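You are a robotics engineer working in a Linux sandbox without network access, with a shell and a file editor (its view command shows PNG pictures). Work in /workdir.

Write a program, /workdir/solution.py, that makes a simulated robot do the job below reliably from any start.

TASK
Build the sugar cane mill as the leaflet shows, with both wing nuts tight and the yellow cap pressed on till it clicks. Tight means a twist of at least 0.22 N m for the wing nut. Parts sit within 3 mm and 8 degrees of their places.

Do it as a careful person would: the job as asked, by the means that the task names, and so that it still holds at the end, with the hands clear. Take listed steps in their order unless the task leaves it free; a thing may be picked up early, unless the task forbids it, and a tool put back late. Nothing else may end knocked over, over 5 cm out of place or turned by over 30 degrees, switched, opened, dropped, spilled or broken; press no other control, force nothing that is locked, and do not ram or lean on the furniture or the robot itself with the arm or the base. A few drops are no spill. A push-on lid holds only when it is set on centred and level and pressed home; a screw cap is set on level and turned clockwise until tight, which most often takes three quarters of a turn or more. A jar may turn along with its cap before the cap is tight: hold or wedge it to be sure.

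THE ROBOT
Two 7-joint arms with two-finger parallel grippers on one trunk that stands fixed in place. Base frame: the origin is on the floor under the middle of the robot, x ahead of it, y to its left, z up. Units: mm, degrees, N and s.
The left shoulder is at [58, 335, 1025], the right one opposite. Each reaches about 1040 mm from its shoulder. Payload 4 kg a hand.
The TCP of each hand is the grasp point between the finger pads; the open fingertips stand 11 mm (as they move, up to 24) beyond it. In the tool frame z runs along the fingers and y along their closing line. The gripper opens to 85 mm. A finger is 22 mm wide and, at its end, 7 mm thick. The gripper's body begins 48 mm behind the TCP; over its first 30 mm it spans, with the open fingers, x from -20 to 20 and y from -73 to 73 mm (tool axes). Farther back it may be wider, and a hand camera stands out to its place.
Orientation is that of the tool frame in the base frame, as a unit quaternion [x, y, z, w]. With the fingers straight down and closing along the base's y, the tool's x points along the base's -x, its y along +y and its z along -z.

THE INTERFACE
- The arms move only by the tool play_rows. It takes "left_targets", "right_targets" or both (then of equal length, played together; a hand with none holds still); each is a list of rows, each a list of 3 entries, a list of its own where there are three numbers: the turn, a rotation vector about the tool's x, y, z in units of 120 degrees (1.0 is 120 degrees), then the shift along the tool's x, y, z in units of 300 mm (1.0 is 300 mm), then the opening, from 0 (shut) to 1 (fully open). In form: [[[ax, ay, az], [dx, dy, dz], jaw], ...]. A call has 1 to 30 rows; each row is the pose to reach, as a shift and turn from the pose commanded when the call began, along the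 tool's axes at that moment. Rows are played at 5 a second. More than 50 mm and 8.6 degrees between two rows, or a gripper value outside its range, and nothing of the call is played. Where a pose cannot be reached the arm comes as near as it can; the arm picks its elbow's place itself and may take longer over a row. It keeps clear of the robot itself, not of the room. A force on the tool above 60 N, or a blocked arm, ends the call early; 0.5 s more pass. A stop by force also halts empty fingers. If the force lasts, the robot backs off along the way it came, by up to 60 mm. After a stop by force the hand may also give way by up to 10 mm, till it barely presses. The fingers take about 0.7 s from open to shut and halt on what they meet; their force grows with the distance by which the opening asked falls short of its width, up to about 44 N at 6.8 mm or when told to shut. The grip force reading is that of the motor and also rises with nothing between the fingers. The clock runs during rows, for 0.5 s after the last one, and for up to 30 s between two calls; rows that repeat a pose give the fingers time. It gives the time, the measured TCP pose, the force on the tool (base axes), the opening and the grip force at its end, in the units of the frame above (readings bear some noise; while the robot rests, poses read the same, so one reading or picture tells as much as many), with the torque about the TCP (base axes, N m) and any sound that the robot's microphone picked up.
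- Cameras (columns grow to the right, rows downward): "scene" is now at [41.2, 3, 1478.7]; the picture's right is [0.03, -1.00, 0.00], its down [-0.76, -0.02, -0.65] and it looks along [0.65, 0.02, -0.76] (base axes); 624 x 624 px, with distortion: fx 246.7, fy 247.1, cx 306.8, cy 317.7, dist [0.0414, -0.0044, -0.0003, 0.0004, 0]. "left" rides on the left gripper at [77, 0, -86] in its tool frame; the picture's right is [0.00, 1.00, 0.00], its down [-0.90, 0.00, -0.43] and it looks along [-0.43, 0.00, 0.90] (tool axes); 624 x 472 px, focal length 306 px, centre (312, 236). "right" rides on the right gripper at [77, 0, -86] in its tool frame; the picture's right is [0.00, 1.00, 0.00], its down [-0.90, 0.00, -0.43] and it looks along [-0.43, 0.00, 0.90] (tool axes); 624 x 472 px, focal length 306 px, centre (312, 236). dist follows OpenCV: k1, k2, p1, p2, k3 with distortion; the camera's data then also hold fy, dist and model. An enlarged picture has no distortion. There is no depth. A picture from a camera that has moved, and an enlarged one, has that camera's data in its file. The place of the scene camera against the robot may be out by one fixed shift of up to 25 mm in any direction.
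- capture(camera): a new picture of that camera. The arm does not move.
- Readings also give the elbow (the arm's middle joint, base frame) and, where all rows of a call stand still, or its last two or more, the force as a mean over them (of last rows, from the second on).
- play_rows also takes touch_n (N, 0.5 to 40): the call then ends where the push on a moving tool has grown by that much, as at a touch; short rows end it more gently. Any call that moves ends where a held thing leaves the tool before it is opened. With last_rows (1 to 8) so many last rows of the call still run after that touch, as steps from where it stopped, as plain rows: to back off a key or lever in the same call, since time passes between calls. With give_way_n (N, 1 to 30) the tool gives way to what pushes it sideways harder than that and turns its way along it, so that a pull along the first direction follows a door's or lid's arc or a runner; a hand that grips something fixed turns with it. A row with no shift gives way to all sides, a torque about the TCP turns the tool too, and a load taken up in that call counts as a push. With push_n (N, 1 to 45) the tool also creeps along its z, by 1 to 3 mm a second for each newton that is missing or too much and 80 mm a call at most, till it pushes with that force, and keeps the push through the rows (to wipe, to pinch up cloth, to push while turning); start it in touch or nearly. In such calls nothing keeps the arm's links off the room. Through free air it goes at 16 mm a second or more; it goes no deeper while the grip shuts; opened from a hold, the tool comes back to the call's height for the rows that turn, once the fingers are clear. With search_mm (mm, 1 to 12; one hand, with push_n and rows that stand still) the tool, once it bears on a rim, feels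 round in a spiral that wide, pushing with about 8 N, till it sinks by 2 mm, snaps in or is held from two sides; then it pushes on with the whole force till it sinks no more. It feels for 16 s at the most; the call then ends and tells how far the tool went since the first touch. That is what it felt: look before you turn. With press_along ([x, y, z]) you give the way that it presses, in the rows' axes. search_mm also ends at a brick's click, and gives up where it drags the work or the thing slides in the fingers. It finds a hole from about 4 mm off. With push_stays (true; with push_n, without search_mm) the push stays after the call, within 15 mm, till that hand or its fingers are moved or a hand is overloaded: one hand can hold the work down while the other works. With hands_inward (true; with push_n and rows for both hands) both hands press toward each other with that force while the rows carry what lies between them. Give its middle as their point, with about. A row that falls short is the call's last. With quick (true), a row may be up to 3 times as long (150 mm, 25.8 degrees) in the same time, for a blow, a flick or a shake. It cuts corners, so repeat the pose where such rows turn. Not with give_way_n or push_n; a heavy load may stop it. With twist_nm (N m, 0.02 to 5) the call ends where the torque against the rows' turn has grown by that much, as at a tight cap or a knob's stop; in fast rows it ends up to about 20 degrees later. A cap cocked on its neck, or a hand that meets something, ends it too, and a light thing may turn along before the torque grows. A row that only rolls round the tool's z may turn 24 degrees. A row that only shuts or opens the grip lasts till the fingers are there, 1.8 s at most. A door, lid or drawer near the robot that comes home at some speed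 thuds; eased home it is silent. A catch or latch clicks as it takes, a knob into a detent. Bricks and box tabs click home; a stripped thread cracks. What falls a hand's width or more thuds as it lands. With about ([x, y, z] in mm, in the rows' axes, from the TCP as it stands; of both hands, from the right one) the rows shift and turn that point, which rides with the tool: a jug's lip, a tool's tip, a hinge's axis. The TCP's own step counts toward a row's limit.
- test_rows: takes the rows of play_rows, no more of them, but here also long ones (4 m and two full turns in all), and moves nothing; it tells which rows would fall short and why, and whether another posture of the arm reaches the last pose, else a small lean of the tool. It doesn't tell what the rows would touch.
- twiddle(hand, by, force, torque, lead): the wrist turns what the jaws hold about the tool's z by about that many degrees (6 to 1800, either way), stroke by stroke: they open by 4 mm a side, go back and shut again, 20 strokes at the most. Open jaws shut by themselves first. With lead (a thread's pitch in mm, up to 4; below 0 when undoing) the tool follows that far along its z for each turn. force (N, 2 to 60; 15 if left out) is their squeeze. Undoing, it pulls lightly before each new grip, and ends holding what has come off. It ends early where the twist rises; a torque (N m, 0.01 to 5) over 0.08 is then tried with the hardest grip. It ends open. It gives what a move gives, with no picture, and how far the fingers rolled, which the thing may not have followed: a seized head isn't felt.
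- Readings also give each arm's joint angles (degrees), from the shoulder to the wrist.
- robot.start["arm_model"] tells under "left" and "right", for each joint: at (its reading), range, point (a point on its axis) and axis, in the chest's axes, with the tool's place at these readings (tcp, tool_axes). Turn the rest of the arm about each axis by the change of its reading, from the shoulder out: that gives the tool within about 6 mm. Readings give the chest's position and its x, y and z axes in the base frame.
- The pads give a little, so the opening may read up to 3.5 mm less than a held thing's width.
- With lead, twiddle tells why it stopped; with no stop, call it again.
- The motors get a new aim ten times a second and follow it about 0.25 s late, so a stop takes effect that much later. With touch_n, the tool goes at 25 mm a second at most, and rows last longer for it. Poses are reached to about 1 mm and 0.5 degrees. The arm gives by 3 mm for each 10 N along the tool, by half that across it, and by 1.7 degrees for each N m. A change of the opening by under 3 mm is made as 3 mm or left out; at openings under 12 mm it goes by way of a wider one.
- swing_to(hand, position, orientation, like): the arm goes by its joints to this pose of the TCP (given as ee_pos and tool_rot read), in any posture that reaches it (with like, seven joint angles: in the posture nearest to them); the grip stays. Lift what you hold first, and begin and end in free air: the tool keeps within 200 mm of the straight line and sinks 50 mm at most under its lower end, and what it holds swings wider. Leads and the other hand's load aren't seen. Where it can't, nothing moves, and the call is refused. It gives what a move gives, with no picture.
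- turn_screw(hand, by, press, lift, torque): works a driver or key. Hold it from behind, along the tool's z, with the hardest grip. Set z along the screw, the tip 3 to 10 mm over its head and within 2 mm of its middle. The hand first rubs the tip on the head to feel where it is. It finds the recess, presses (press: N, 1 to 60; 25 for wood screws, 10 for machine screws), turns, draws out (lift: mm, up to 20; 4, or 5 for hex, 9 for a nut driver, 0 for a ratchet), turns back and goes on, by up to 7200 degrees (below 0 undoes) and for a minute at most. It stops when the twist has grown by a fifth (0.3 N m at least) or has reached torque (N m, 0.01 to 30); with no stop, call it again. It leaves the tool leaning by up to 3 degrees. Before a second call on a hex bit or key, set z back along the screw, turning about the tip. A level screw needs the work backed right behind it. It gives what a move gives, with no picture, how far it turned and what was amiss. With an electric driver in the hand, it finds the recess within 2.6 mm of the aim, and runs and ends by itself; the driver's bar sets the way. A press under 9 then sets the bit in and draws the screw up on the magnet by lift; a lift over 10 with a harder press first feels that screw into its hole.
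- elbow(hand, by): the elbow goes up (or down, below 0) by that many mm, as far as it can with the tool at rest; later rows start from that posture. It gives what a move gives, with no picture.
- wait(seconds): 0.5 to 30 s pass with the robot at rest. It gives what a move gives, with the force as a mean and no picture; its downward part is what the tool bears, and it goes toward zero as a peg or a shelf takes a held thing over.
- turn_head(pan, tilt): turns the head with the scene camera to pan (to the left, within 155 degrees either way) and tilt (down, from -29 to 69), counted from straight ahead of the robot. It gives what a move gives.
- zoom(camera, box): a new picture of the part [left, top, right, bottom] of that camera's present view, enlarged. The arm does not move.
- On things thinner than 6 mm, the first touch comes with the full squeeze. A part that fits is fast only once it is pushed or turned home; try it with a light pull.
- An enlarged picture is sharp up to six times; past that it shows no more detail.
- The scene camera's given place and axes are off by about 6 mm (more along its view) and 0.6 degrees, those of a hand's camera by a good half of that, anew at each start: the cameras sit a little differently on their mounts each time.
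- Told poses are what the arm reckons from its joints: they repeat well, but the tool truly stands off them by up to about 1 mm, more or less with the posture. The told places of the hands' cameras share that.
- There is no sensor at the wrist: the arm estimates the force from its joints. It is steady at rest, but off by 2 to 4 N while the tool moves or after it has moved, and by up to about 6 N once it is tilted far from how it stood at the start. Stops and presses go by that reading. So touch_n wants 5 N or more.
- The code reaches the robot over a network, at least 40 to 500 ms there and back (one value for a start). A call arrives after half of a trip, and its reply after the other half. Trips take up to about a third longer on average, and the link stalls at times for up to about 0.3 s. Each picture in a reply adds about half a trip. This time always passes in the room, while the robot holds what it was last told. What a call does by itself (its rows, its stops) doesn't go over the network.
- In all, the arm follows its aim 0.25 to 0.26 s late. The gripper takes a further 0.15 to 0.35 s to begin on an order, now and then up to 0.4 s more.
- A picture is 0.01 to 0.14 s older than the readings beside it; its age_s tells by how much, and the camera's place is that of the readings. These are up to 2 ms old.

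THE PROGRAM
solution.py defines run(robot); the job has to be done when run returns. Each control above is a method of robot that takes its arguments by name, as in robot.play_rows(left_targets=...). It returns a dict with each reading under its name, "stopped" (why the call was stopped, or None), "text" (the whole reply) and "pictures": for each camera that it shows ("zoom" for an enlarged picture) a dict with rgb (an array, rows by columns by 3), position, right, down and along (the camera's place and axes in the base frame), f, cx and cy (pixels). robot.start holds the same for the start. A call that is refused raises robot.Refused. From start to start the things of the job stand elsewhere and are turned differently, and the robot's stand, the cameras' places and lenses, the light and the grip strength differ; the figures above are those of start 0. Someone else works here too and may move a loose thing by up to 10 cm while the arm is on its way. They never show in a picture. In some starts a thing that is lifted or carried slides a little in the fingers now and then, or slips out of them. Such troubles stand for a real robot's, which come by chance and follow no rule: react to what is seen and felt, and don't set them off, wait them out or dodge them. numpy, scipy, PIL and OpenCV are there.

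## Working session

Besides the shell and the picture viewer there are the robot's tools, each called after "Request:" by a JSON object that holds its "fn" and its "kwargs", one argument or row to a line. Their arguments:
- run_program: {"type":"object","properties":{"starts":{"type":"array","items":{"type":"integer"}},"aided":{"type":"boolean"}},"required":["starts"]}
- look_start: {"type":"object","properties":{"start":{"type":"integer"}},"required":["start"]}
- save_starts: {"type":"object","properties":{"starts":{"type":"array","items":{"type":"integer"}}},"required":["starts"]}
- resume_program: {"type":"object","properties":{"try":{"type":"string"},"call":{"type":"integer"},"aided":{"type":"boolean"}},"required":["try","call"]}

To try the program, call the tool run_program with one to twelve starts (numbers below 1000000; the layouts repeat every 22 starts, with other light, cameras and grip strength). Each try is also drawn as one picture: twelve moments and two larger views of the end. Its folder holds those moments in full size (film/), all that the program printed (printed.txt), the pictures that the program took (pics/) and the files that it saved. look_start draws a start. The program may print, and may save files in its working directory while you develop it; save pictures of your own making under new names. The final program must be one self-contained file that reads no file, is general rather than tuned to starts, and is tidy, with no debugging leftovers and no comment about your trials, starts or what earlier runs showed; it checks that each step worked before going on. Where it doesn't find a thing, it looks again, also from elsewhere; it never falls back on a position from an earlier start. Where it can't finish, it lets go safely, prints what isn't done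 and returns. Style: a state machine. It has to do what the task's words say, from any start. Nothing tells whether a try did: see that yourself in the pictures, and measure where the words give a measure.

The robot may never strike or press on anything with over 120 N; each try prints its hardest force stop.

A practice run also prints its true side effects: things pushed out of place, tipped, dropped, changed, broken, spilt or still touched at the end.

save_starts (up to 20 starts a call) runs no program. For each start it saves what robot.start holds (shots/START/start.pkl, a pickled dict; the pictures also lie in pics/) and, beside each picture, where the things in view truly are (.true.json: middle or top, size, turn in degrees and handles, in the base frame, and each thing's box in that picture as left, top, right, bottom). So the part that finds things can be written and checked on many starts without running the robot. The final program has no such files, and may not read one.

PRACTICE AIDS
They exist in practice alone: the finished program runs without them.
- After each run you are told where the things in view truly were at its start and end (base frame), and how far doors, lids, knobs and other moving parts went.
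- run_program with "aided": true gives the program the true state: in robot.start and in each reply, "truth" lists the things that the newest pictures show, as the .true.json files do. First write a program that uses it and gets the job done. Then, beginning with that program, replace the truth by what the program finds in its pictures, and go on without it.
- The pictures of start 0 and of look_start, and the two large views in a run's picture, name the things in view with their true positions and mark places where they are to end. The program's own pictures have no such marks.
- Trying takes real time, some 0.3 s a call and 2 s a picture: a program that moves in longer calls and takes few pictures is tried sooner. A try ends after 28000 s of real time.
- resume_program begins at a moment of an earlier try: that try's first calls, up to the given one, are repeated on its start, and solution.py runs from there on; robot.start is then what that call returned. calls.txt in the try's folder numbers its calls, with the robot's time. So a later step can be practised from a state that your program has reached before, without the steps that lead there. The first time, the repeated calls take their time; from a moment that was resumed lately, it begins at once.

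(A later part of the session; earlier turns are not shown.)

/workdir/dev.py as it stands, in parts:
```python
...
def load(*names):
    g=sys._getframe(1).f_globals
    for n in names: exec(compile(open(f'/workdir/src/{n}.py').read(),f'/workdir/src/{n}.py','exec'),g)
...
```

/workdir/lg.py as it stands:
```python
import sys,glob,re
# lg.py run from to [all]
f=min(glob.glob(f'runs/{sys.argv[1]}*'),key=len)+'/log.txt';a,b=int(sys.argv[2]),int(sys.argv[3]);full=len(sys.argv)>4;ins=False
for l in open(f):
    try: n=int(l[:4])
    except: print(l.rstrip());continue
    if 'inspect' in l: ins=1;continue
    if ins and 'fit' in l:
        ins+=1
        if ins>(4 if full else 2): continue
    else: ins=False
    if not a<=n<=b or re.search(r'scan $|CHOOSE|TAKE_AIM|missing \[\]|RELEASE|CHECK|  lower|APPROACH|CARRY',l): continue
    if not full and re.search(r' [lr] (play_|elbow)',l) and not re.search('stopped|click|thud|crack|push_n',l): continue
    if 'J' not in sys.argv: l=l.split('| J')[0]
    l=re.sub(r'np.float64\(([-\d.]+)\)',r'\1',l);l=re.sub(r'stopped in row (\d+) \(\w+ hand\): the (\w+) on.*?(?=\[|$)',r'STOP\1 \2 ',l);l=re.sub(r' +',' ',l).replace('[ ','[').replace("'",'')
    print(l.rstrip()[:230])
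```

```bash
cd /workdir && cat src/f_bench.py
```

```text
# ------------------------------------------------------------------ what stands on the bench

ROLLERS = (LONG_ROLLER, SHORT_ROLLER)
PARTS = (BUSH, LONG_ROLLER, SHORT_ROLLER, GUIDE, BEAM, NUT, GEAR, CRANK, CAP)


class Thing:
    """A thing at its last seen pose; `seat` is its place in the mill once it is mounted.
    It is `doubtful` when it may have tumbled, until it has been looked at from several sides."""

    def __init__(self, kind, place):
        self.kind, self.pose, self.seat, self.doubtful = kind, place, None, True

    @property
    def middle(self):
        return apply(self.pose, self.kind.middle)

    @property
    def points(self):
        return apply(self.pose, self.kind.hull.points)

    @property
    def top(self):
        """The spot on it that fingertips meet when they come down over its middle."""
        centre, skin = apply(self.pose, self.kind.centre), apply(self.pose, self.kind.skin)
        return np.r_[centre[:2], skin[np.hypot(*(skin - centre)[:, :2].T) < 11, 2].max()]

    @property
    def body(self):
        return self.kind.shape, self.pose


class Bench:
    """The mill's base, the leaflet, the things that have been found so far, and those that have gone since."""

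    def __init__(self, mill):
        self.mill, self.fixtures, self.things, self.lost = mill, [], [], []

    @property
    def level(self):
        return self.mill[2, 3] - DECK

    def loose(self, kind=None):
        return [thing for thing in self.things if thing.seat is None and kind in (None, thing.kind)]

    def missing(self):
        return [kind for kind in PARTS + (HOLDER,) if sum(thing.kind is kind for thing in self.things) < kind.count]

    def alike(self, kind):
        """The kinds that a loose thing of this colour may be."""
        return [other for other in PARTS if other.colour == kind.colour
                and sum(thing.kind is other for thing in self.mounted()) < other.count]

    def add(self, thing):
        """Notes a thing.  If that makes one too many of its kind, an earlier one must be of a like kind that is missing."""
        self.things.append(thing)
        if sum(other.kind is thing.kind for other in self.things) > thing.kind.count:
            earlier = self.loose(thing.kind)[0]
            earlier.kind = next((kind for kind in self.alike(thing.kind) if kind in self.missing()), thing.kind)
        return thing

    def forget(self, thing):
        if thing in self.things:
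            self.things.remove(thing)
            self.lost.append(thing)

    def astray(self, thing):
        """Whether a thing has fallen over, or onto something."""
        return lean_of(thing.pose) > 4 or thing.pose[2, 3] > self.level + 10

    def on_stud(self, thing, seat):
        """Whether a thing is a nut that already sits on the stud of this seat."""
        off = inv(self.mill @ seat.pose) @ thing.pose
        return thing.kind is NUT and lean_of(off) < 8 and math.dist(off[:3, 3], 4 * UP) < 7.5

    def bodies(self, *without):
        return [(BASE.shape, self.mill)] + self.fixtures + [thing.body for thing in self.things if thing not in without]

    def mounted(self):
        return [thing for thing in self.things if thing.seat]

    def part_at(self, y, *kinds):
        return next(thing for thing in self.mounted() if thing.kind in kinds and thing.seat.y == y)

    def site(self, seat):
        """What stands round a seat, as one shape in the seat's frame."""
        shape, back = Shape(1.0), inv(self.mill @ seat.pose)
        parts = [(BASE.shape, self.mill)] + [thing.body for thing in self.mounted()]
        for part, place in parts if seat.step else [holder.body for holder in self.loose(HOLDER)]:
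            shape.include(part, back @ place, seat.span)
        return shape

    def holds(self, points, margin=0.0):
        local = apply(inv(self.mill), points)[..., :2]
        return np.all((local > BENCH.min(0) + margin) & (local < BENCH.max(0) - margin), -1)

    def maps(self, view, bodies, on_top=False):
        """The colour maps of the bench, without these bodies; `on_top` keeps what lies on them and is of another colour."""
        margin = 2.5 * view.scale(view.ground(view.size / 2, self.level))
        covered, table = cover(view, bodies + view.blockers, margin), self.holds(view.ground(view.pixels, self.level))
        maps = colour_maps(view, table & ~covered)
        unseen = ~(table | self.holds(view.ground(view.pixels, self.level + 40)))
        unseen |= cover(view, view.blockers + self.fixtures * on_top, margin)
        hidden = {colour: cover(view, bodies, margin, [colour]) if on_top else covered.copy() for colour in COLOURS}
        hidden["pale"] |= ~cover(view, bodies, -margin, ["green", "wood"]) | cover(view, bodies, margin, [None])
        if on_top:
            hidden["wood"] &= ~cover(view, [holder.body for holder in self.loose(HOLDER)], margin) | (maps["dark"] < 0.5)
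        return {colour: np.where(unseen | hidden[colour], np.float32(UNSEEN), maps[colour]) for colour in COLOURS}

    def share_seen(self, view, thing):
        points = apply(thing.pose, thing.kind.skin[::1 + len(thing.kind.skin) // 80])
        return np.mean(view.shows(view.project(points)) & view.unhidden(points, self.bodies(thing)))

    def relief(self, *without, roaming=0):
        """The relief without these things; `roaming` allows for loose ones having strayed that far, and for missing ones."""
        solids = [apply(place, solid.points) for shape, place in self.bodies(*without) for solid in shape.solids]
        for thing in self.loose() if roaming else ():
            if thing not in without:
                solids.append(np.vstack([thing.points + step for step in at_height(circle(roaming, 8), 0)]))
        for kind in self.missing() if roaming else ():
            solids.append(apply(self.mill, at_height(BENCH, kind.height - DECK)))
        return Relief(self.mill, solids)

    def fit(self, view, kind, place, others, reach):
        """Fits a thing that keeps resting as it does."""
        swing = 2 + 60 * reach / kind.radius
        if kind.outline != kind.period and not kind.outline and place[2, 2] > 0.99:
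            swing = kind.period / 2
        return locate([view], kind.shape, place, [reach, reach, 0.0, 0.0, 0.0, swing], pose(apply(place, kind.middle)), others)

    def identify(self, view, maps, pixel, kinds, others, best=60.0):
        """Which of these kinds, in which pose, makes the patch of colour at this pixel; None if none beats `best`."""
        guesses = [(score + 0.1 * (rest[2, 2] > 0.99), kind, place) for kind in kinds for rest in kind.rests
                   for score, place in match(view, maps, kind, rest, pixel, self.level, 0.6 * kind.radius)]
        guesses.sort(key=lambda guess: -guess[0])
        found = None
        for score, kind, place in guesses[:6]:
            if score > max(0.4, guesses[0][0] - 0.25) and self.holds(apply(place, kind.middle)):
                fit = self.fit(view, kind, place, others, 3.0)
                evidence = fit.evidence * (1.25 if place[2, 2] > 0.99 else 1.0)
                if fit.score > 0.66 and evidence > best:
                    best, found = evidence, Thing(kind, fit.pose)
        return found

    def confirm(self, view, maps, thing):
        """Whether a thing is still where it was; its pose is brought up to date."""
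        colour, place = slide(view, maps, thing.kind, thing.pose, 10)
        guesses = [(place, 3)] * bool(colour > 0.6) + [(thing.pose, 8)]
        best = Fit(None, 0.0, 0)
        for place, reach in guesses:
            if best.score < 0.72:
                best = max(best, self.fit(view, thing.kind, place, self.bodies(thing), reach), key=lambda fit: fit.score)
        clear = best.score > (0.55 if colour > 0.6 else 0.62)
        if clear:
            thing.pose = best.pose
        return clear or colour > 0.7

    def review(self, view):
        """Checks the things that stand in view, and forgets those that have gone."""
        maps = self.maps(view, self.bodies(*self.loose()))
        for thing in self.loose():
            if not self.astray(thing) and self.share_seen(view, thing) > 0.6 and not self.confirm(view, maps, thing):
                self.forget(thing)

    def scan(self, view):
        """Looks for the missing things on the bench's top, and for the guide in the holder."""
        self.review(view)
        for colour in COLOURS:
            tried = []
            while kinds := [kind for kind in self.missing() if kind.colour == colour]:
                maps = self.maps(view, self.bodies())
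                least = min(kind.patch for kind in kinds)
                for pixel, _ in blobs(view, maps[colour], self.level + 15, least)[:8]:
                    if all(np.linalg.norm(pixel - other) > 6 for other in tried):
                        tried.append(pixel)
                        if thing := self.identify(view, maps, pixel, kinds, self.bodies()):
                            self.things.append(thing)
                            break
                else:
                    break
        for holder in self.loose(HOLDER) if GUIDE in self.missing() else ():
            fit = self.fit(view, GUIDE, holder.pose @ HOLDER_SLOT, self.bodies(), 3.0)
            if fit.score > 0.62 and fit.evidence > 40:
                self.things.append(Thing(GUIDE, fit.pose))

    def inspect(self, view, thing):
        """Takes a close look at what a thing is and how it lies.  Gives it, or what it turned out to be; None if unclear."""
        others, alike = self.bodies(thing), self.alike(thing.kind)
        fits = {kind: self.fit(view, kind, thing.pose, others, 2.0) for kind in (alike if thing.kind in ROLLERS else [thing.kind])}
        kind, fit = max(fits.items(), key=lambda entry: entry[1].score)
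        best = max(fit.evidence * (1.3 if thing.pose[2, 2] > 0.99 else 1.05), 60.0)
        other = self.identify(view, self.maps(view, others), view.project(thing.middle), alike, others, best)
        if other or kind is not thing.kind:
            self.things.remove(thing)
            return self.add(other or Thing(kind, fit.pose))
        thing.pose = fit.pose
        return thing if fit.score > 0.55 else None

    def spots(self, views, maps, kind):
        """Where patches of a kind's colour in two views meet: the point and those views' numbers, the largest patches first."""
        patches = [(k, pixel, area) for k, view in enumerate(views)
                   for pixel, area in blobs(view, maps[k][kind.colour], self.level + DECK, 0.6 * kind.patch)[:5]]
        pairs = [(min(a[2], b[2]) * np.linalg.norm(views[a[0]].eye - views[b[0]].eye), a, b)
                 for a, b in itertools.combinations(patches, 2) if a[0] != b[0]]
        found = []
        for _, (i, first, _), (j, second, _) in sorted(pairs, key=lambda pair: -pair[0]):
            point, miss = crossing([views[i], views[j]], [first, second])
            if (miss < 2 + 0.15 * kind.radius and -10 < point[2] - self.level < 220 and self.holds(point)
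                    and all(np.linalg.norm(point - other) > 0.6 * kind.radius for other, _ in found)):
                found.append((point, (i, j)))
        return found[:3]

    def admit(self, fits):
        """Takes the best of these (kind, fit) pairs as a thing, if it is good enough, and neither floats nor lies under the bench's top."""
        relief = self.relief()
        for kind, fit in sorted(fits, key=lambda entry: -entry[1].evidence):
            thing = Thing(kind, fit.pose)
            height = thing.points[:, 2].min() - self.level
            if fit.score > 0.6 and fit.evidence > 80 and height > -5 and relief.rise(fit.pose, kind.skin, 4) > -7:
                gap = min(height, height - DECK, key=abs)
                thing.pose = shift(z=-gap * (abs(gap) < 3 or height < 0)) @ fit.pose
                return self.add(thing)
        return None

    def trace(self, views, kinds, guess=None):
        """Looks in several views for one thing of these kinds, all of one colour, wherever and however it has fallen."""
        others = self.bodies()
        maps = [self.maps(view, others, on_top=True) for view in views]
        fits = [(kind, fit_freely(views, kind, [guess.pose], others)) for kind in kinds] if guess else []
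        for point, pair in self.spots(views, maps, min(kinds, key=lambda kind: kind.patch)):
            for kind in kinds if not guess or math.dist(point, apply(guess.pose, guess.kind.centre)) < 30 else ():
                guesses = outline_matches([views[k] for k in pair], [maps[k] for k in pair], kind, point)
                fits.append((kind, fit_freely(views, kind, guesses, others)))
        return self.admit(fits)

    def sweep(self, views, lost):
        """Looks by its edges alone for a thing that shows no colour of its own: under its last place, or on the bench near it."""
        kind, others = lost.kind, self.bodies()
        under = [shift(z=-drop) @ lost.pose for drop in np.arange(0, max(lost.middle[2] - self.level, 1), 10)]
        places = [pose([*lost.middle[:2] + (x, y), self.level]) @ turn("z", angle) @ rest
                  for rest in (kind.rests if kind is GUIDE else ()) for angle in range(0, 180 if abs(rest[2, 2]) > 0.99 else 360, 60)
                  for x in (-85, 0, 85) for y in (-85, 0, 85)]
        fits = [locate(views, kind.shape, place, [45, 45, 0, 0, 0, 32], pose(apply(place, kind.middle)), others) for place in places]
        beside = [fit.pose for fit in sorted(fits, key=lambda fit: -fit.evidence)[:4]]
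        fits = [fit_freely(views, kind, guesses, others, 8.0) for guesses in (under, beside) if guesses]
        return self.admit([(kind, fit) for fit in fits if fit.evidence > 55 * len(views)])
```

```bash
cd /workdir && cat src/g_plan.py
```

```text
# ------------------------------------------------------------------ grips, seats and plans

ALL_ROUND, BOTH_WAYS, END_ON = range(0, 360, 15), (0, 180), (90, 270)
SKEWED = (0, 15, 30, 150, 165, 180, 195, 210, 330, 345)
TILTS = (0, 10, 20, 30, 45, 60, 75, 90, 120, 135, 150, 180, -10, -20, -30, -45, -60, -90, -120, -135, -150)
SIDEWAYS = (45, 60, 75, 90, 105, 120, 135, -45, -60, -75, -90, -105, -120, -135)
HOVER = 55.0


class Grip:
    """Fingers across the point (x, 0, z) of a part, their tips `depth` past it and within the heights `room`.
    A grip without `room` is for a part on its side; with a `twist` it closes along the part's axis."""

    def __init__(self, z, width, depth, room, headings=ALL_ROUND, tilts=TILTS, rolls=(0,), x=0.0, twist=0, cost=0.0, mounts=True):
        self.point, self.width, self.depth, self.room, self.twist = np.array([x, 0.0, z]), width, depth, room, twist
        self.ways, self.cost, self.mounts = list(itertools.product(tilts, headings, rolls)), cost, mounts

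    @functools.lru_cache(maxsize=None)
    def tool(self, tilt, heading, roll=0):
        """The tool's pose in the part's frame; on a shallow part a leaning pad takes it near its lower corner."""
        if not self.room:
            upright, limit = 90 * np.sign(tilt), self.depth
        elif abs(tilt) > 90:
            upright, limit = 180 * np.sign(tilt), self.room[1] - self.point[2]
        else:
            upright, limit = 0, self.point[2] - self.room[0]
        tip, half = fingertip(self.width), self.width / 2 + 6.7
        aside = np.clip((tilt - upright) / 9, -5, 5) if self.depth < 7 or not self.room else 0.0
        tool = hand_pose(self.point, heading, tilt, roll) @ turn("z", self.twist) @ shift(aside, 0, self.depth - tip)
        down = hand_pose(self.point, heading, upright)[:3, 2]
        reach = np.max((apply(tool, corners(-6.5, 6.5, -half, half, tip - 30, tip - 4.5)) - self.point) @ down) + 4.5
        return pose(min(0.0, limit - reach) * down) @ tool


def spare(*where, cost, **how):
    """A grip that only serves to move or turn a part."""
    return Grip(*where, cost=cost, mounts=False, **how)


def end_grips(z, width, depth, headings=ALL_ROUND):
    return [spare(z, width, depth, None, headings, (90,), twist=twist, cost=10.0) for twist in (90, -90)]


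ROLLER_GRIPS = [Grip(95, 14, 6, (88.5, 120), tilts=(0, 10, 20, 30, -10, -20)),
                Grip(55, 50, 12, (25, 80), tilts=(30,) + SIDEWAYS, cost=2.0),
                Grip(72, 50, 9, (25, 90), tilts=(30,) + SIDEWAYS, cost=4.0),
                spare(32, 50, 9, (15, 80), tilts=SIDEWAYS, cost=6.0),
                spare(98, 14, 10, (88.5, 120), tilts=SIDEWAYS, cost=14.0),
                spare(6, 14, 10, (-20, 13.7), tilts=SIDEWAYS, cost=20.0), *end_grips(51.1, 71, -9.5)]
BEAM_TILTS = (0, 10, 20, 30, 40, -10, -20, -30)
GRIPS = {BUSH: [Grip(14.5, 30, 3.2, (11.3, 17.3)), spare(14.5, 30, 7, (2, 17.3), tilts=SIDEWAYS, cost=-1.0),
                spare(4.5, 20, 3.5, (0, 8), tilts=(135, 150, 180, -135, -150), cost=4.0), *end_grips(9.5, 19, 3)],
         LONG_ROLLER: ROLLER_GRIPS,
         SHORT_ROLLER: ROLLER_GRIPS,
         GUIDE: [Grip(44, 64, 1.5, (20, 68), END_ON), Grip(60, 8, 12, (30, 68), BOTH_WAYS, cost=4.0), *end_grips(35, 70, 2.5, END_ON)],
         BEAM: [Grip(8, 42, 6, (1.5, 14), BOTH_WAYS, BEAM_TILTS, (0, 6, -6, 12, -12), x, cost=abs(x) / 20) for x in (0, 30, -30)],
         NUT: [Grip(6, 18, 4.3, (1.7, 18.3), SKEWED), spare(14, 40, 7, (3, 18.3), END_ON, cost=3.0),
               spare(14, 39, 7.8, None, [way + skew for way in END_ON for skew in (14, 21, -14, -21)], SIDEWAYS, cost=3.0)]
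         + [spare(16, 4, 3.3, (12.7, 18.3), BOTH_WAYS, x=x, cost=6.0) for x in (15, -15)],
         GEAR: [Grip(16, 26, 4.5, (11.5, 20.3)), spare(5, 59, 3.5, (1.5, 20), range(15, 360, 30), cost=5.0), *end_grips(11, 22, 5)],
         CRANK: [Grip(8, 26, 6.3, (1.7, 14), SKEWED), spare(56, 22, 9, (30, 68), x=88, cost=3.0)],
         CAP: [Grip(8, 24, 5, (3, 15.3)), *end_grips(8.5, 17, 6)]}


class Seat:
    """A place in the mill, or (step 0) in the holder.  A part is clear of it `entry` mm higher up, and fits it
    every `period` degrees.  The edges within `span` mm of it show a camera where it is."""

    def __init__(self, step, kind, place, entry, period, span, tilts=(-20, 90)):
        self.step, self.kind, self.pose, self.entry = step, kind, place, entry
        self.period, self.span, self.tilts = period, span, tilts
        self.y, self.keyed = place[1, 3], kind in (GEAR, CRANK)


def leaflet_seats():
    across = turn("z", 90)
    meshing = {y: shift(0, y) @ turn("z", 15 * bool(y)) for y in SHAFTS}
    return ([Seat(2, BUSH, shift(0, y, -10), 10, 15, 75) for y in SHAFTS]
            + [Seat(3, SHORT_ROLLER if y else LONG_ROLLER, shift(z=-6.6) @ meshing[y], 15.6, 90, 55) for y in SHAFTS]
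            + [Seat(4, GUIDE, shift(*SLOT) @ across, SLOT_RIM, 180, 60),
               Seat(5, BEAM, shift(z=BEAM_SEAT) @ across, 65.6, 180, 135)]
            + [Seat(6, NUT, shift(0, y, BEAM_TOP), STUD_TOP - BEAM_TOP, 15, 30, tilts=(0, 0)) for y in POSTS]
            + [Seat(7.5 if y else 7, GEAR, shift(z=BEAM_TOP) @ meshing[y], 21.4 if y else 49.6, 90, 18) for y in SHAFTS]
            + [Seat(8, CRANK, shift(z=118), 27.6, 360, 18),
               Seat(9, CAP, shift(z=135.6), 10, 15, 18)])


class Hold:
    """A way for an arm to have its fingers round a part at some place."""

    def __init__(self, arm, grip, way, tool, opening, cost):
        self.arm, self.grip, self.tool, self.opening, self.cost = arm, grip, tool, opening, cost
        self.tilt, self.heading, self.roll = way


def holds(arms, relief, kind, place, lift, picking):
    """All holds that are in reach, also `lift` mm higher up, and leave the open fingers room.
    The fingers may take a fallen part a little higher up than its grip says."""
    found, slack = [], 1.5 * (picking and lean_of(place) > 4)
    gaps = ((16, 5, 0), (16, 3, 0.6), (11, 2, 2), (8, 1, 5), (6, 0, 12)) if picking else ((10, 4, 0), (10, 2, 1.5), (7, 1, 4))
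    for grip in GRIPS[kind]:
        for way in grip.ways:
            tool = place @ grip.tool(*way)
            if tool[2, 2] > 0.05 or abs(tool[2, 1]) > (0.52 if picking else 0.25) or way[2] and not picking:
                continue
            strains = [(arm, 0.5 * (arm.strain(tool) + arm.strain(shift(z=lift) @ tool))) for arm in arms]
            strains = [(arm, strain) for arm, strain in strains if np.isfinite(strain)]
            for gap, margin, tightness in gaps if strains else ():
                opening = min(round(grip.width + gap), FULL_OPENING)
                if (rise := max(relief.rise(tool, hand_skin(opening), margin) + 0.3, 0)) <= slack:
                    cost = grip.cost / 2 + tightness + (lean_of(-tool) / 40) ** 2 + (way[2] / 6) ** 2 + 20 * tool[2, 1] ** 2
                    found += [Hold(arm, grip, way, shift(z=rise) @ tool, opening, cost + strain + 3 * rise) for arm, strain in strains]
                    break
    return found


class Plan:
    """One arm takes a thing and puts it down: in its seat, or else somewhere better."""

    def __init__(self, thing, pick, put, seat):
        self.thing, self.pick, self.put, self.seat, self.arm = thing, pick, put, seat, pick.arm
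        self.held = inv(pick.grip.tool(pick.tilt, pick.heading))
        self.goal = put.tool @ self.held
        swing = self.arm.heading(pick.tool) - self.arm.heading(put.tool)
        self.hover = shift(z=HOVER) @ pick.tool
        distance, angle = apart(self.arm.pose, self.hover)
        self.at_hand = distance < 30 and angle < 25
        self.cost = pick.cost + put.cost + 0.5 * self.arm.parked + (swing / 140) ** 2 - 2.0 * self.at_hand

    @property
    def skin(self):
        return np.r_[hand_skin(round(self.pick.grip.width)), apply(self.held, self.thing.kind.skin)]


def pairings(thing, picks, puts, period, seat=None):
    """Each pick with the cheapest put that holds the part in the same way."""
    def key(hold):
        return hold.arm, hold.grip, hold.tilt, hold.heading % period

    best = {key(put): put for put in sorted(puts, key=lambda put: -put.cost)}
    return [Plan(thing, pick, best[key(pick)], seat) for pick in picks if key(pick) in best]


class Planner:
    """Chooses which part goes next, with which arm and grip, and by way of which stop if it needs one."""

    def __init__(self, arms, bench):
        self.arms, self.bench = arms, bench

    def way_out(self, thing):
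        """The shift that draws a thing out from under the deck, so that it can be lifted."""
        bench = self.bench
        if thing.points[:, 2].min() > bench.level + 3:
            return np.eye(4)
        deck = Relief(bench.mill, [apply(bench.mill, solid.points) for solid in BASE.shape.solids])
        outward = bench.mill[:3, 0] * np.sign(apply(inv(bench.mill), thing.middle)[0])
        shifts = (pose(distance * outward) for distance in range(0, 130, 6))
        return next((out for out in shifts if deck.rise(out @ thing.pose, thing.kind.skin, 3) < 15), np.eye(4))

    def picks(self, thing):
        return holds(self.arms, self.bench.relief(), thing.kind, thing.pose, HOVER, True)

    def mountings(self, thing, seat):
        """The holds at a seat; a hand that leans backward sees the part at a flat angle, which costs."""
        found = holds(self.arms, self.bench.relief(thing), seat.kind, self.bench.mill @ seat.pose, seat.entry + 15, False)
        for hold in found:
            hold.cost += (min(hold.tilt, 0) / 14) ** 2
        return [hold for hold in found if hold.grip.mounts and seat.tilts[0] <= hold.tilt <= seat.tilts[1]]

    def hole(self, kind, place):
        """The holder's hole as a seat, if a stop is in one."""
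        if kind in ROLLERS and place[2, 2] > 0.99 and place[2, 3] > self.bench.level + 3:
            return Seat(0, kind, inv(self.bench.mill) @ place, 15.6, 15, 130)
        return None

    def cheapest(self, plans):
        """The cheapest of these plans, all for one thing, that has a way from the pick to the put; a high way adds to its cost."""
        if plans:
            relief, out = self.bench.relief(plans[0].thing), self.way_out(plans[0].thing)
            for plan in sorted(plans, key=lambda plan: plan.cost)[:30]:
                if stops := route(plan.arm, relief, plan.skin, out @ plan.pick.tool, plan.put.tool):
                    plan.cost += (np.mean(stops, 0)[2, 3] - plan.put.tool[2, 3]) / 40
                    return plan
        return None

    def direct(self, thing, mountings):
        """The best way straight into a seat; `mountings` are the holds at each of the seats."""
        picks, spinning = self.picks(thing), thing.pose[2, 2] < 0.9 and not thing.kind.outline
        return self.cheapest([plan for seat, puts in mountings.items()
                              for plan in pairings(thing, picks, puts, 15 if spinning else seat.period, seat)])

    def stops(self, thing, rests, goal):
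        """Free places for a thing, those near the way from it to the goal first."""
        bench, kind, relief = self.bench, thing.kind, self.bench.relief(thing)
        spots = apply(bench.mill, list(itertools.product(range(-160, 161, 40), range(-450, 451, 50), [-DECK])))
        spots = [spot for spot in spots if min(arm.strain(hand_pose(spot + 60 * UP, bearing(spot))) for arm in self.arms) < 1.5]
        spots.sort(key=lambda spot: np.linalg.norm(spot - thing.middle) + 1.5 * np.linalg.norm(spot - goal))
        for rest in rests:
            upright = rest[2, 2] > 0.99
            if upright and kind in ROLLERS:
                places = [holder.pose @ shift(x, 0, 6.4) for holder in bench.loose(HOLDER) for x in HOLDER_HOLES]
                yield from (place for place in places if relief.rise(place @ shift(z=16), kind.skin, 3) < 17)
            centred = pose(-apply(rest, kind.middle) * [1, 1, 0]) @ rest
            spins = [0] if upright and kind.outline < 90 else range(0, kind.outline if upright else 360, 45)
            places = (pose(spot) @ turn("z", yaw_of(bench.mill) + spin) @ centred for spot in spots for spin in spins)
            yield from itertools.islice((place for place in places if relief.rise(place, kind.skin, 32) < 1
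                                         and bench.holds(apply(place, kind.hull.points), 25).all()), 40)

    def detour(self, thing, mountings):
        """A way to a stop from which the thing goes into a seat, or can be stood up, or where it lies better than now."""
        kind, here, picks, relief = thing.kind, thing.pose, self.picks(thing), self.bench.relief(thing)
        goal, period = apply(self.bench.mill, next(iter(mountings)).pose[:3, 3]), kind.outline or 15
        cramped = relief.rise(here, kind.skin, 28) > 1
        rests = sorted((rest for rest in kind.rests if lean_of(rest) < lean_of(here) + 5 + 90 * cramped), key=lean_of)
        found, standing = [], []
        for stop in self.stops(thing, rests, goal) if picks else ():
            puts = holds(self.arms, relief, kind, stop, HOVER, False)
            standing += puts if lean_of(stop) < 5 else []
            if plan := self.cheapest(pairings(thing, picks, puts, period)):
                thing.pose = plan.goal
                wobbly = kind in ROLLERS and lean_of(stop) < 5 and not self.hole(kind, stop)
                if onward := self.direct(thing, mountings):
                    found.append((plan.cost + onward.cost + 20 * wobbly, plan))
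                elif lean_of(stop) > 5 and (onward := self.cheapest(pairings(thing, self.picks(thing), standing, period))):
                    found.append((plan.cost + onward.cost + 50, plan))
                elif lean_of(stop) < lean_of(here) - 30 or cramped:
                    found.append((plan.cost + 100 + lean_of(stop), plan))
                thing.pose = here
                if sum(cost < 100 for cost, _ in found) > 8 or found and found[-1][0] < 10:
                    break
        return min(found, key=lambda entry: entry[0])[1] if found else None

    def plan(self, things, seats):
        """The best plan for any of these things; those that have fallen go first, while there is most room."""
        fallen = [thing for thing in things if self.bench.astray(thing)]
        for group in (fallen, [thing for thing in things if thing not in fallen]):
            mountings = {thing: {seat: self.mountings(thing, seat) for seat in seats if seat.kind is thing.kind} for thing in group}
            plans = [plan for thing in group if (plan := self.direct(thing, mountings[thing]))]
            if plans:
                return min(plans, key=lambda plan: plan.cost)
            if plan := next(filter(None, (self.detour(thing, mountings[thing]) for thing in group)), None):
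                return plan
        return None

    def escapes(self, thing):
        """The level shifts that bring a cramped thing into the open, the most promising first; none for one that would tip."""
        kind, relief, found = thing.kind, self.bench.relief(thing), []
        skin = kind.skin[apply(thing.pose, kind.skin)[:, 2] > thing.points[:, 2].min() + 1]
        for way in at_height(circle(1, 24), 0) if thing.top[2] - thing.points[:, 2].min() < 64 else ():
            rolling = not kind.outline and np.linalg.norm(np.cross(way, thing.pose[:3, 2] * [1, 1, 0]))
            for distance in range(10, 151, 10):
                place = pose(distance * way) @ thing.pose
                if relief.rise(place, skin, 0) > 1 or not self.bench.holds(apply(place, kind.middle), 50):
                    break
                crowding = sum(np.clip(relief.rise(place, skin, margin), 0, 80) / 80 for margin in (8, 18, 28, 48, 72))
                reach = min(min(arm.strain(hand_pose(place[:3, 3], bearing(place[:3, 3]), 15)) for arm in self.arms), 8)
                found += [(crowding + reach / 4 + distance / 120 + rolling, distance * way)] * (distance > 10)
        ways = [way for _, way in sorted(found, key=lambda entry: entry[0])]
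        return sorted(ways[:40], key=lambda way: not holds(self.arms, relief, kind, pose(way) @ thing.pose, HOVER, True)) + ways[40:]

    def refuge(self, arm, thing, held, origin):
        """The tool's pose that puts down what an arm holds, however it sits in the fingers: in a free place, or at `origin`."""
        kind, relief = thing.kind, self.bench.relief(thing)
        skin = hand_skin(round(arm.opening) + 10)
        as_held = pose(-thing.middle * [1, 1, 0] - thing.points[:, 2].min() * UP) @ thing.pose
        stops = self.stops(thing, sorted(kind.rests, key=lean_of) + [as_held], thing.middle)
        for stop in itertools.chain(stops, [origin]):
            tools = [stop @ turn("z", angle) @ inv(held) for angle in range(0, 360, kind.outline or 15)]
            for tool in sorted(tools, key=arm.strain):
                if (arm.strain(tool) < (np.inf if stop is origin else 4) and abs(tool[2, 1]) < 0.25
                        and relief.rise(tool, skin, 4) < (3 if stop is origin else 0)
                        and route(arm, relief, np.r_[skin, apply(held, kind.skin)], arm.pose, tool)):
                    return tool
        return None
```

```bash
cd /workdir && cat bs.py; python bs.py 'top beam' 020 | tail -30; python lg.py 030 207 260 all | cut -c1-190 | head -120
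```

```text
import glob,re,sys
for d in sorted(glob.glob('runs/02[4-9]*')+glob.glob('runs/0[3-9]*')):
    if len(sys.argv)>2 and d[5:8]<sys.argv[2]: continue
    try: L=open(d+'/log.txt').read().split('\n')
    except: continue
    out=None;last=''
    for l in L:
        if ' plan ' in l: last=re.sub(r'.*(left|right) (w \d+ tilt -?\d+ roll -?\d+).*(seat|STOP).*',r'\2 \3',l)
        if 'GRASP' in l:
            if out: print(out)
            out=d[5:]+' '+l[:4]+' '+last+':' if sys.argv[1] in l else None
        elif out:
            m=re.search(r'fit %s ([\d.]+) \d+ \[(.*)\]'%sys.argv[1],l)
            if m: x=[float(v) for v in m.group(2).split()];out+=' (%.1f %.1f %.1f)'%tuple(x[2:5])
            if '->' in l: out+=' ->'+l.split('->')[1]
            if 'setback' in l: out+=' SETBACK'
            if 'CHOOSE' in l: print(out);out=None
    if out: print(out)
025_start12  361 w 42 tilt 0 roll 0 seat: (0.0 0.1 0.2) SETBACK
025_start12  373 w 42 tilt 0 roll 0 seat: (0.0 0.3 0.7) (-0.8 0.2 0.9) (-0.8 0.2 0.9) (-0.6 -0.8 0.0) (0.1 0.4 0.1) -> -0.34 (-0.0 0.0 -0.0) (-0.4 0.1 -0.9)
025_start3  243 w 42 tilt 30 roll 0 seat: (0.0 -1.1 -0.6) (-1.3 1.8 0.8) (0.3 -0.7 -0.2) -> -0.65 (-0.0 -0.0 0.0) (1.0 -0.4 0.5)
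026_start1  169 w 42 tilt 0 roll 0 seat: (0.0 -0.8 0.2) (0.1 0.1 -0.0) (0.1 0.4 0.2) -> 0.81 (-0.0 -0.0 -0.0) (-0.1 -0.5 -0.7)
026_start12  186 w 42 tilt 0 roll 0 seat: (0.0 0.2 0.1) SETBACK
026_start12  202 w 42 tilt 0 roll 0 seat: (0.0 -0.0 0.1) (0.0 -0.5 0.0) (0.1 -0.6 0.1) -> 0.34 (-0.0 -0.0 0.0) (-0.4 -0.2 0.6)
026_start13  170 w 42 tilt 0 roll 0 seat: (0.0 0.0 0.2) (-0.1 -0.4 0.0) (0.0 0.2 -0.0) -> 0.01 (-0.0 -0.0 0.0) (-0.4 -0.1 0.0)
026_start15  162 w 42 tilt 0 roll 0 seat: (0.0 2.0 -1.3) (-1.9 -1.4 1.3) (-0.0 -0.5 0.1) -> -1.92 (-0.0 0.0 -0.0) (-0.4 0.1 -0.9)
026_start17  158 w 42 tilt 0 roll 6 seat: (0.0 4.0 1.4) (-2.6 5.1 0.2) (-0.3 -0.1 -0.2) (0.1 0.0 0.0) -> -0.18 (-0.0 -0.0 -0.0) (-1.0 -0.2 -0.5)
026_start19  234 w 42 tilt 10 roll 0 seat: (0.0 -0.3 0.4) (-0.3 0.3 0.1) (-0.1 0.5 0.0) (-0.2 0.4 0.0) (0.2 1.0 -0.0) -> 0.01 (-0.0 -0.0 -0.0) (-0.8 -0.2 -1.4)
026_start25  164 w 42 tilt 30 roll 0 seat: (0.0 -2.6 -1.2) (-1.6 3.3 1.0) (0.1 -0.3 -0.0) -> -1.38 (-0.0 -0.0 0.0) (-1.4 -0.2 0.2)
026_start9  196 w 42 tilt 10 roll 0 seat: (0.0 0.3 0.2) (0.2 0.5 0.2) (0.2 0.5 0.2) (-0.2 -2.1 0.3) (0.4 1.1 -0.1) -> 23.78 (-0.1 1.5 0.6) -> 0.46 (-0.0 -0.0 -0.0) (-0.6 -0.3 -0.7)
029_start24  207 w 42 tilt 10 roll -6 seat: (0.0 -3.4 -2.7) (-4.0 -2.0 2.8) (0.1 -0.9 0.1) -> 14.1 SETBACK SETBACK
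029_start28  174 w 42 tilt 0 roll 0 seat: (0.0 -2.3 1.0) (-0.2 0.3 0.0) (0.1 -0.5 0.1) -> 12.18 (-0.7 2.3 -5.6) -> -0.97 (-0.0 0.0 0.0) (-0.9 0.2 0.2)
029_start33  186 w 42 tilt 0 roll -6 seat: (0.0 -0.8 2.4) (-4.0 -4.4 0.2) (-0.2 -0.2 -0.1) (0.1 -0.4 -0.0) -> -1.99 (-0.0 0.0 0.0) (-0.5 0.3 -0.1)
029_start36  239 w 42 tilt 30 roll -6 seat: (0.0 -5.6 -1.8) (-2.5 -0.0 0.6) (-0.5 1.3 0.2) -> 10.65 (-0.1 3.7 3.7) -> 3.29 (-0.0 0.0 -0.0) (-0.8 -0.2 -0.6)
029_start37  179 w 42 tilt 0 roll 0 seat: (0.0 3.0 1.2) (-0.1 -0.8 -0.1) (0.2 -0.1 0.1) -> 2.26 (-0.0 0.0 -0.0) (-0.2 0.3 -0.3)
029_start40  166 w 42 tilt 0 roll 6 seat: (0.0 1.4 1.6) (-2.3 4.1 0.2) (-2.2 5.0 0.2) (-0.2 2.1 -0.0) (0.1 0.3 -0.1) -> 0.96 (-0.0 -0.0 -0.0) (0.0 -0.2 -0.1)
030_start24  210 w 42 tilt 10 roll -6 seat: (0.0 -0.9 -3.2) (-4.1 -5.3 -0.2) (-0.4 1.1 0.1) (0.1 -1.3 0.0) -> 27.14 -> 14.57 (0.0 1.0 -5.4) (0.0 1.1 -5.4) (0.1 0.8 -5.4) (-1.9 2.4 -11.1) -> 27.19 -> 15.0 (-0.1 0.1 -5.4) (0.8 0.2 -0.8) -> 27.28 -> 0.21 SETBACK SETBACK
 207 503.2 plan top beam [535.1 56.7 728. ] lean0 right w 42 tilt 10 roll -6 open 58 cost2.8 seat [0. 0. 80.] cpu0.4
 208 505.4 r play_ 4 [533.1 24.6 854.1] w82.4 F [1.6 -0.1 1.1] Tz-0.20
 209 507.1 r play_ 5 [533.3 25.1 803.7] w82.4 F [2.4 0.6 0.9] Tz-0.15
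 210 507.1 fit top beam 0.85 480 [-0. -0. -0. 0. -0. -0.]
 210 507.1 fit top beam 0.59 485 [0. 3.1 -0. 0. -0. 0.1]
 210 507.1 fit top beam 0.58 486 [0. 3.2 -0. 0. -0. 0.1]
 210 507.1 plan top beam [535.3 56.8 728. ] lean0 right w 42 tilt 10 roll -6 open 58 cost2.8 seat [0. 0. 80.] cpu0.2
 210 507.1 GRASP top beam
 211 512.9 r play_ 1 [533.6 25.1 804.2] w58.3 F [2.2 0.3 0.8] Tz-0.15
 212 516.1 r play_ 12 {touch_n: 8.0} [533.6 25.1 748.9] w58.3 F [0.2 1.3 1.1] Tz-0.16
 213 517.9 r play_ 1 [533.5 24.9 749.5] w42.4 F [1.2 0.4 0.5] Tz-0.05
 214 517.9 fit top beam 0.71 336 [0.4 0.8 0. -0.9 -3.2 1.1]
 214 517.9 fit top beam 0.85 348 [0.4 0.2 -4.1 -5.3 -0.2 1. ]
 215 520.2 r play_ 1 [527.3 24.8 749.4] w42.4 F [2.2 1.4 -1. ] Tz-0.28
 216 524.4 r play_ 16 [689.9 9.4 952.1] w42.4 F [0.3 -0.2 -4.6] Tz-0.21
 217 524.4 fit top beam 0.84 348 [0. 0.1 -0.4 1.1 0.1 -0.1]
 218 524.4 fit site 0.76 900 [0.7 0.4 -0. 0. 0. 0.4]
 218 524.4 INSERT top beam
 219 528.5 r play_ 5 [640.4 9.3 944.9] w42.4 F [1.2 -0.8 -2.9] Tz-0.06
 220 529.5 r play_ 1 [640.6 9.7 944.5] w42.4 F [1.3 -0.9 -2.7] Tz-0.07
 221 529.5 fit top beam 0.85 348 [0. 0. 0.1 -1.3 0. -0. ]
 222 531.4 r play_ 1 [640.5 9. 939.5] w42.4 F [0.5 0.9 -4.5] Tz-0.12
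 223 534.3 r play_ 11 {touch_n: 9.0} [640.2 9.4 897.7] w42.4 F [1.4 0.8 -3.6] Tz-0.11
 223 534.3 -> 27.14
 224 539.9 r play_ 24 [639.8 9.2 890. ] w42.4 F [-1.3 0.3 -1.8] Tz0.05
 225 540.8 r play_ 1 [639.9 9.7 889.6] w42.4 F [-0.9 0.5 -2.1] Tz0.07
 226 542.5 r play_ 6 {touch_n: 9.0} [639.5 9.9 885. ] w42.4 F [-2.1 1. -0.4] Tz0.00 stopped in row 4 (right hand): TOUCH
 226 542.5 -> 14.57
 226 542.5 LEVEL_OUT
 227 542.5 fit top beam 0.78 315 [0. -0.1 0. 1. -5.4 -0.4]
 227 542.5 fit top beam 0.78 316 [0. -0.1 0. 1.1 -5.4 -0.4]
 227 542.5 fit top beam 0.78 315 [-0. -0.1 0.1 0.8 -5.4 -0.4]
 228 546.7 r play_ 9 [640.6 7.5 895.8] w42.4 F [-0.5 1.6 -3.7] Tz0.14
 228 546.7 INSERT top beam
 229 548.6 r play_ 5 [641.7 7.5 943.9] w42.1 F [0.7 1.1 -3.9] Tz-0.14
 230 549.5 r play_ 1 [641.5 7.4 943.8] w42.1 F [0.9 1.3 -4.1] Tz-0.14
 231 549.5 fit top beam 0.79 361 [0. 0.1 -1.9 2.4 -11.1 -0.8]
 232 552.3 r play_ 5 [642.1 3.8 940.8] w42.1 F [2.4 0.3 -3.9] Tz-0.11
 233 556.0 r play_ 11 {touch_n: 9.0} [641.8 4.4 898.1] w42.1 F [0.7 -1.6 -3.4] Tz-0.07
 233 556.0 -> 27.19
 234 561.5 r play_ 24 [642.2 4.3 890.8] w42.1 F [-1.6 1.3 -1.1] Tz-0.11
 235 562.4 r play_ 1 [641.6 4.4 890.2] w42.1 F [-0.4 0.9 -2.1] Tz-0.12
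 236 564.0 r play_ 6 {touch_n: 9.0} [641.4 5. 885.7] w42.1 F [-0.5 0.5 -1.5] Tz-0.10 stopped in row 4 (right hand): TOUCH
 236 564.0 -> 15.0
 236 564.0 LEVEL_OUT
 237 564.0 fit top beam 0.76 339 [0. 0. -0.1 0.1 -5.4 -0.7]
 238 568.1 r play_ 9 [642.3 3.2 897.1] w42.1 F [0.2 -0.5 -3.5] Tz-0.17
 238 568.1 INSERT top beam
 239 569.9 r play_ 5 [640.3 3.9 943. ] w42.1 F [1.2 0.3 -3.9] Tz-0.08
 240 571.9 r elbow 0 {by: 31.62} [640.6 4. 942.9] w42.1 F [2.4 0.8 -3.7] Tz-0.04
 241 572.8 r play_ 1 [639.6 4.1 943.8] w42.1 F [1.9 0.4 -3.3] Tz-0.01
 242 572.8 fit top beam 0.77 381 [0. -0. 0.8 0.2 -0.8 0. ]
 243 574.8 r play_ 1 [640.7 3. 939. ] w42.1 F [2.8 0.8 -3.3] Tz-0.01
 244 577.7 r play_ 11 {touch_n: 9.0} [640.4 3.4 896.7] w42.1 F [0.7 0.4 -4.7] Tz-0.12
 244 577.7 -> 27.28
 245 583.3 r play_ 24 [640.1 2.4 888.8] w42.1 F [-0.9 -1.6 -1.6] Tz0.14
 246 584.2 r play_ 1 [640.1 2.8 888.3] w42.1 F [0.4 -2.1 -2.6] Tz0.17
 247 586.2 r play_ 6 {touch_n: 9.0} [639.8 2.9 869.4] w42.1 F [-1.4 -2.2 1.9] Tz0.08
 247 586.2 -> 0.21
 248 587.5 r play_ 3 [639.4 4.3 896.4] w42.1 F [0.7 0.4 -4.5] Tz0.06
 248 587.5 INSERT top beam
 249 589.8 r play_ 5 [636.9 4.3 898.8] w42.1 F [0.3 -0.2 -3.1] Tz-0.03 stopped in row 5 (right hand): the arm was blocked
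 249 589.8 setback the right arm did not get there: stopped in row 5 (right hand): the arm was blocked; the commanded pose is now the measured one
 249 589.8 PUT_ASIDE
 250 591.1 r play_ 3 [634. 4.5 900. ] w42.4 F [7. 3.8 -19.3] Tz-0.52
 250 591.1 setback the right arm did not get there: None
 250 591.1 FINISH
 251 593.2 r play_ 30 {touch_n: 7.0} [635.4 4.5 900.3] w42.1 F [-0.3 -2.5 -6.4] Tz0.05 stopped in row 7 (right hand): TOUCH
 252 594.4 r play_ 1 [636.3 4.6 900.8] w52.1 F [0.8 0.3 1.1] Tz0.09
 253 596.2 r play_ 5 [635. 4.2 972.4] w52.1 F [1.2 0.9 1.9] Tz-0.02
 254 600.9 r play_ 20 [464.1 -365.9 1003.2] w52.1 F [2.3 0.6 -0.6] Tz-0.28
```

```bash
cd /workdir && ls shots/2 | head; python - <<'E'
import json,glob
d=json.load(open('shots/2/pics/000_scene.true.json'))
for t in (d if isinstance(d,list) else d.get('things',d)):
    if 'beam' in str(t) or 'base' in str(t) or 'roller' in str(t): print(t)
E
```

```text
pics
start.pkl
{'name': 'short roller', 'centre': [808.0, 470.0, 782.0], 'size': [50.0, 50.0, 124.0], 'yaw': 122.0, 'tilt': 0, 'foot_top_z': [720.0, 844.0], 'box': [186, 227, 206, 250]}
{'name': 'long drive roller', 'centre': [462.0, 440.0, 745.0], 'size': [50.0, 50.0, 152.0], 'yaw': 89.0, 'tilt': 90, 'foot_top_z': [711.0, 778.0], 'box': [171, 299, 194, 340]}
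{'name': 'short roller', 'centre': [735.0, 41.0, 782.0], 'size': [50.0, 50.0, 124.0], 'yaw': -112.0, 'tilt': 0, 'foot_top_z': [720.0, 844.0], 'box': [300, 241, 314, 265]}
{'name': 'top beam', 'centre': [534.0, 56.0, 728.0], 'size': [272.0, 42.0, 16.0], 'yaw': 89.0, 'tilt': 0, 'foot_top_z': [720.0, 736.0], 'box': [260, 301, 339, 316]}
{'name': 'wooden roller holder', 'centre': [590.0, 412.0, 731.0], 'size': [250.0, 84.0, 22.0], 'yaw': -90.0, 'tilt': 0, 'foot_top_z': [720.0, 742.0], 'box': [160, 278, 239, 304]}
```

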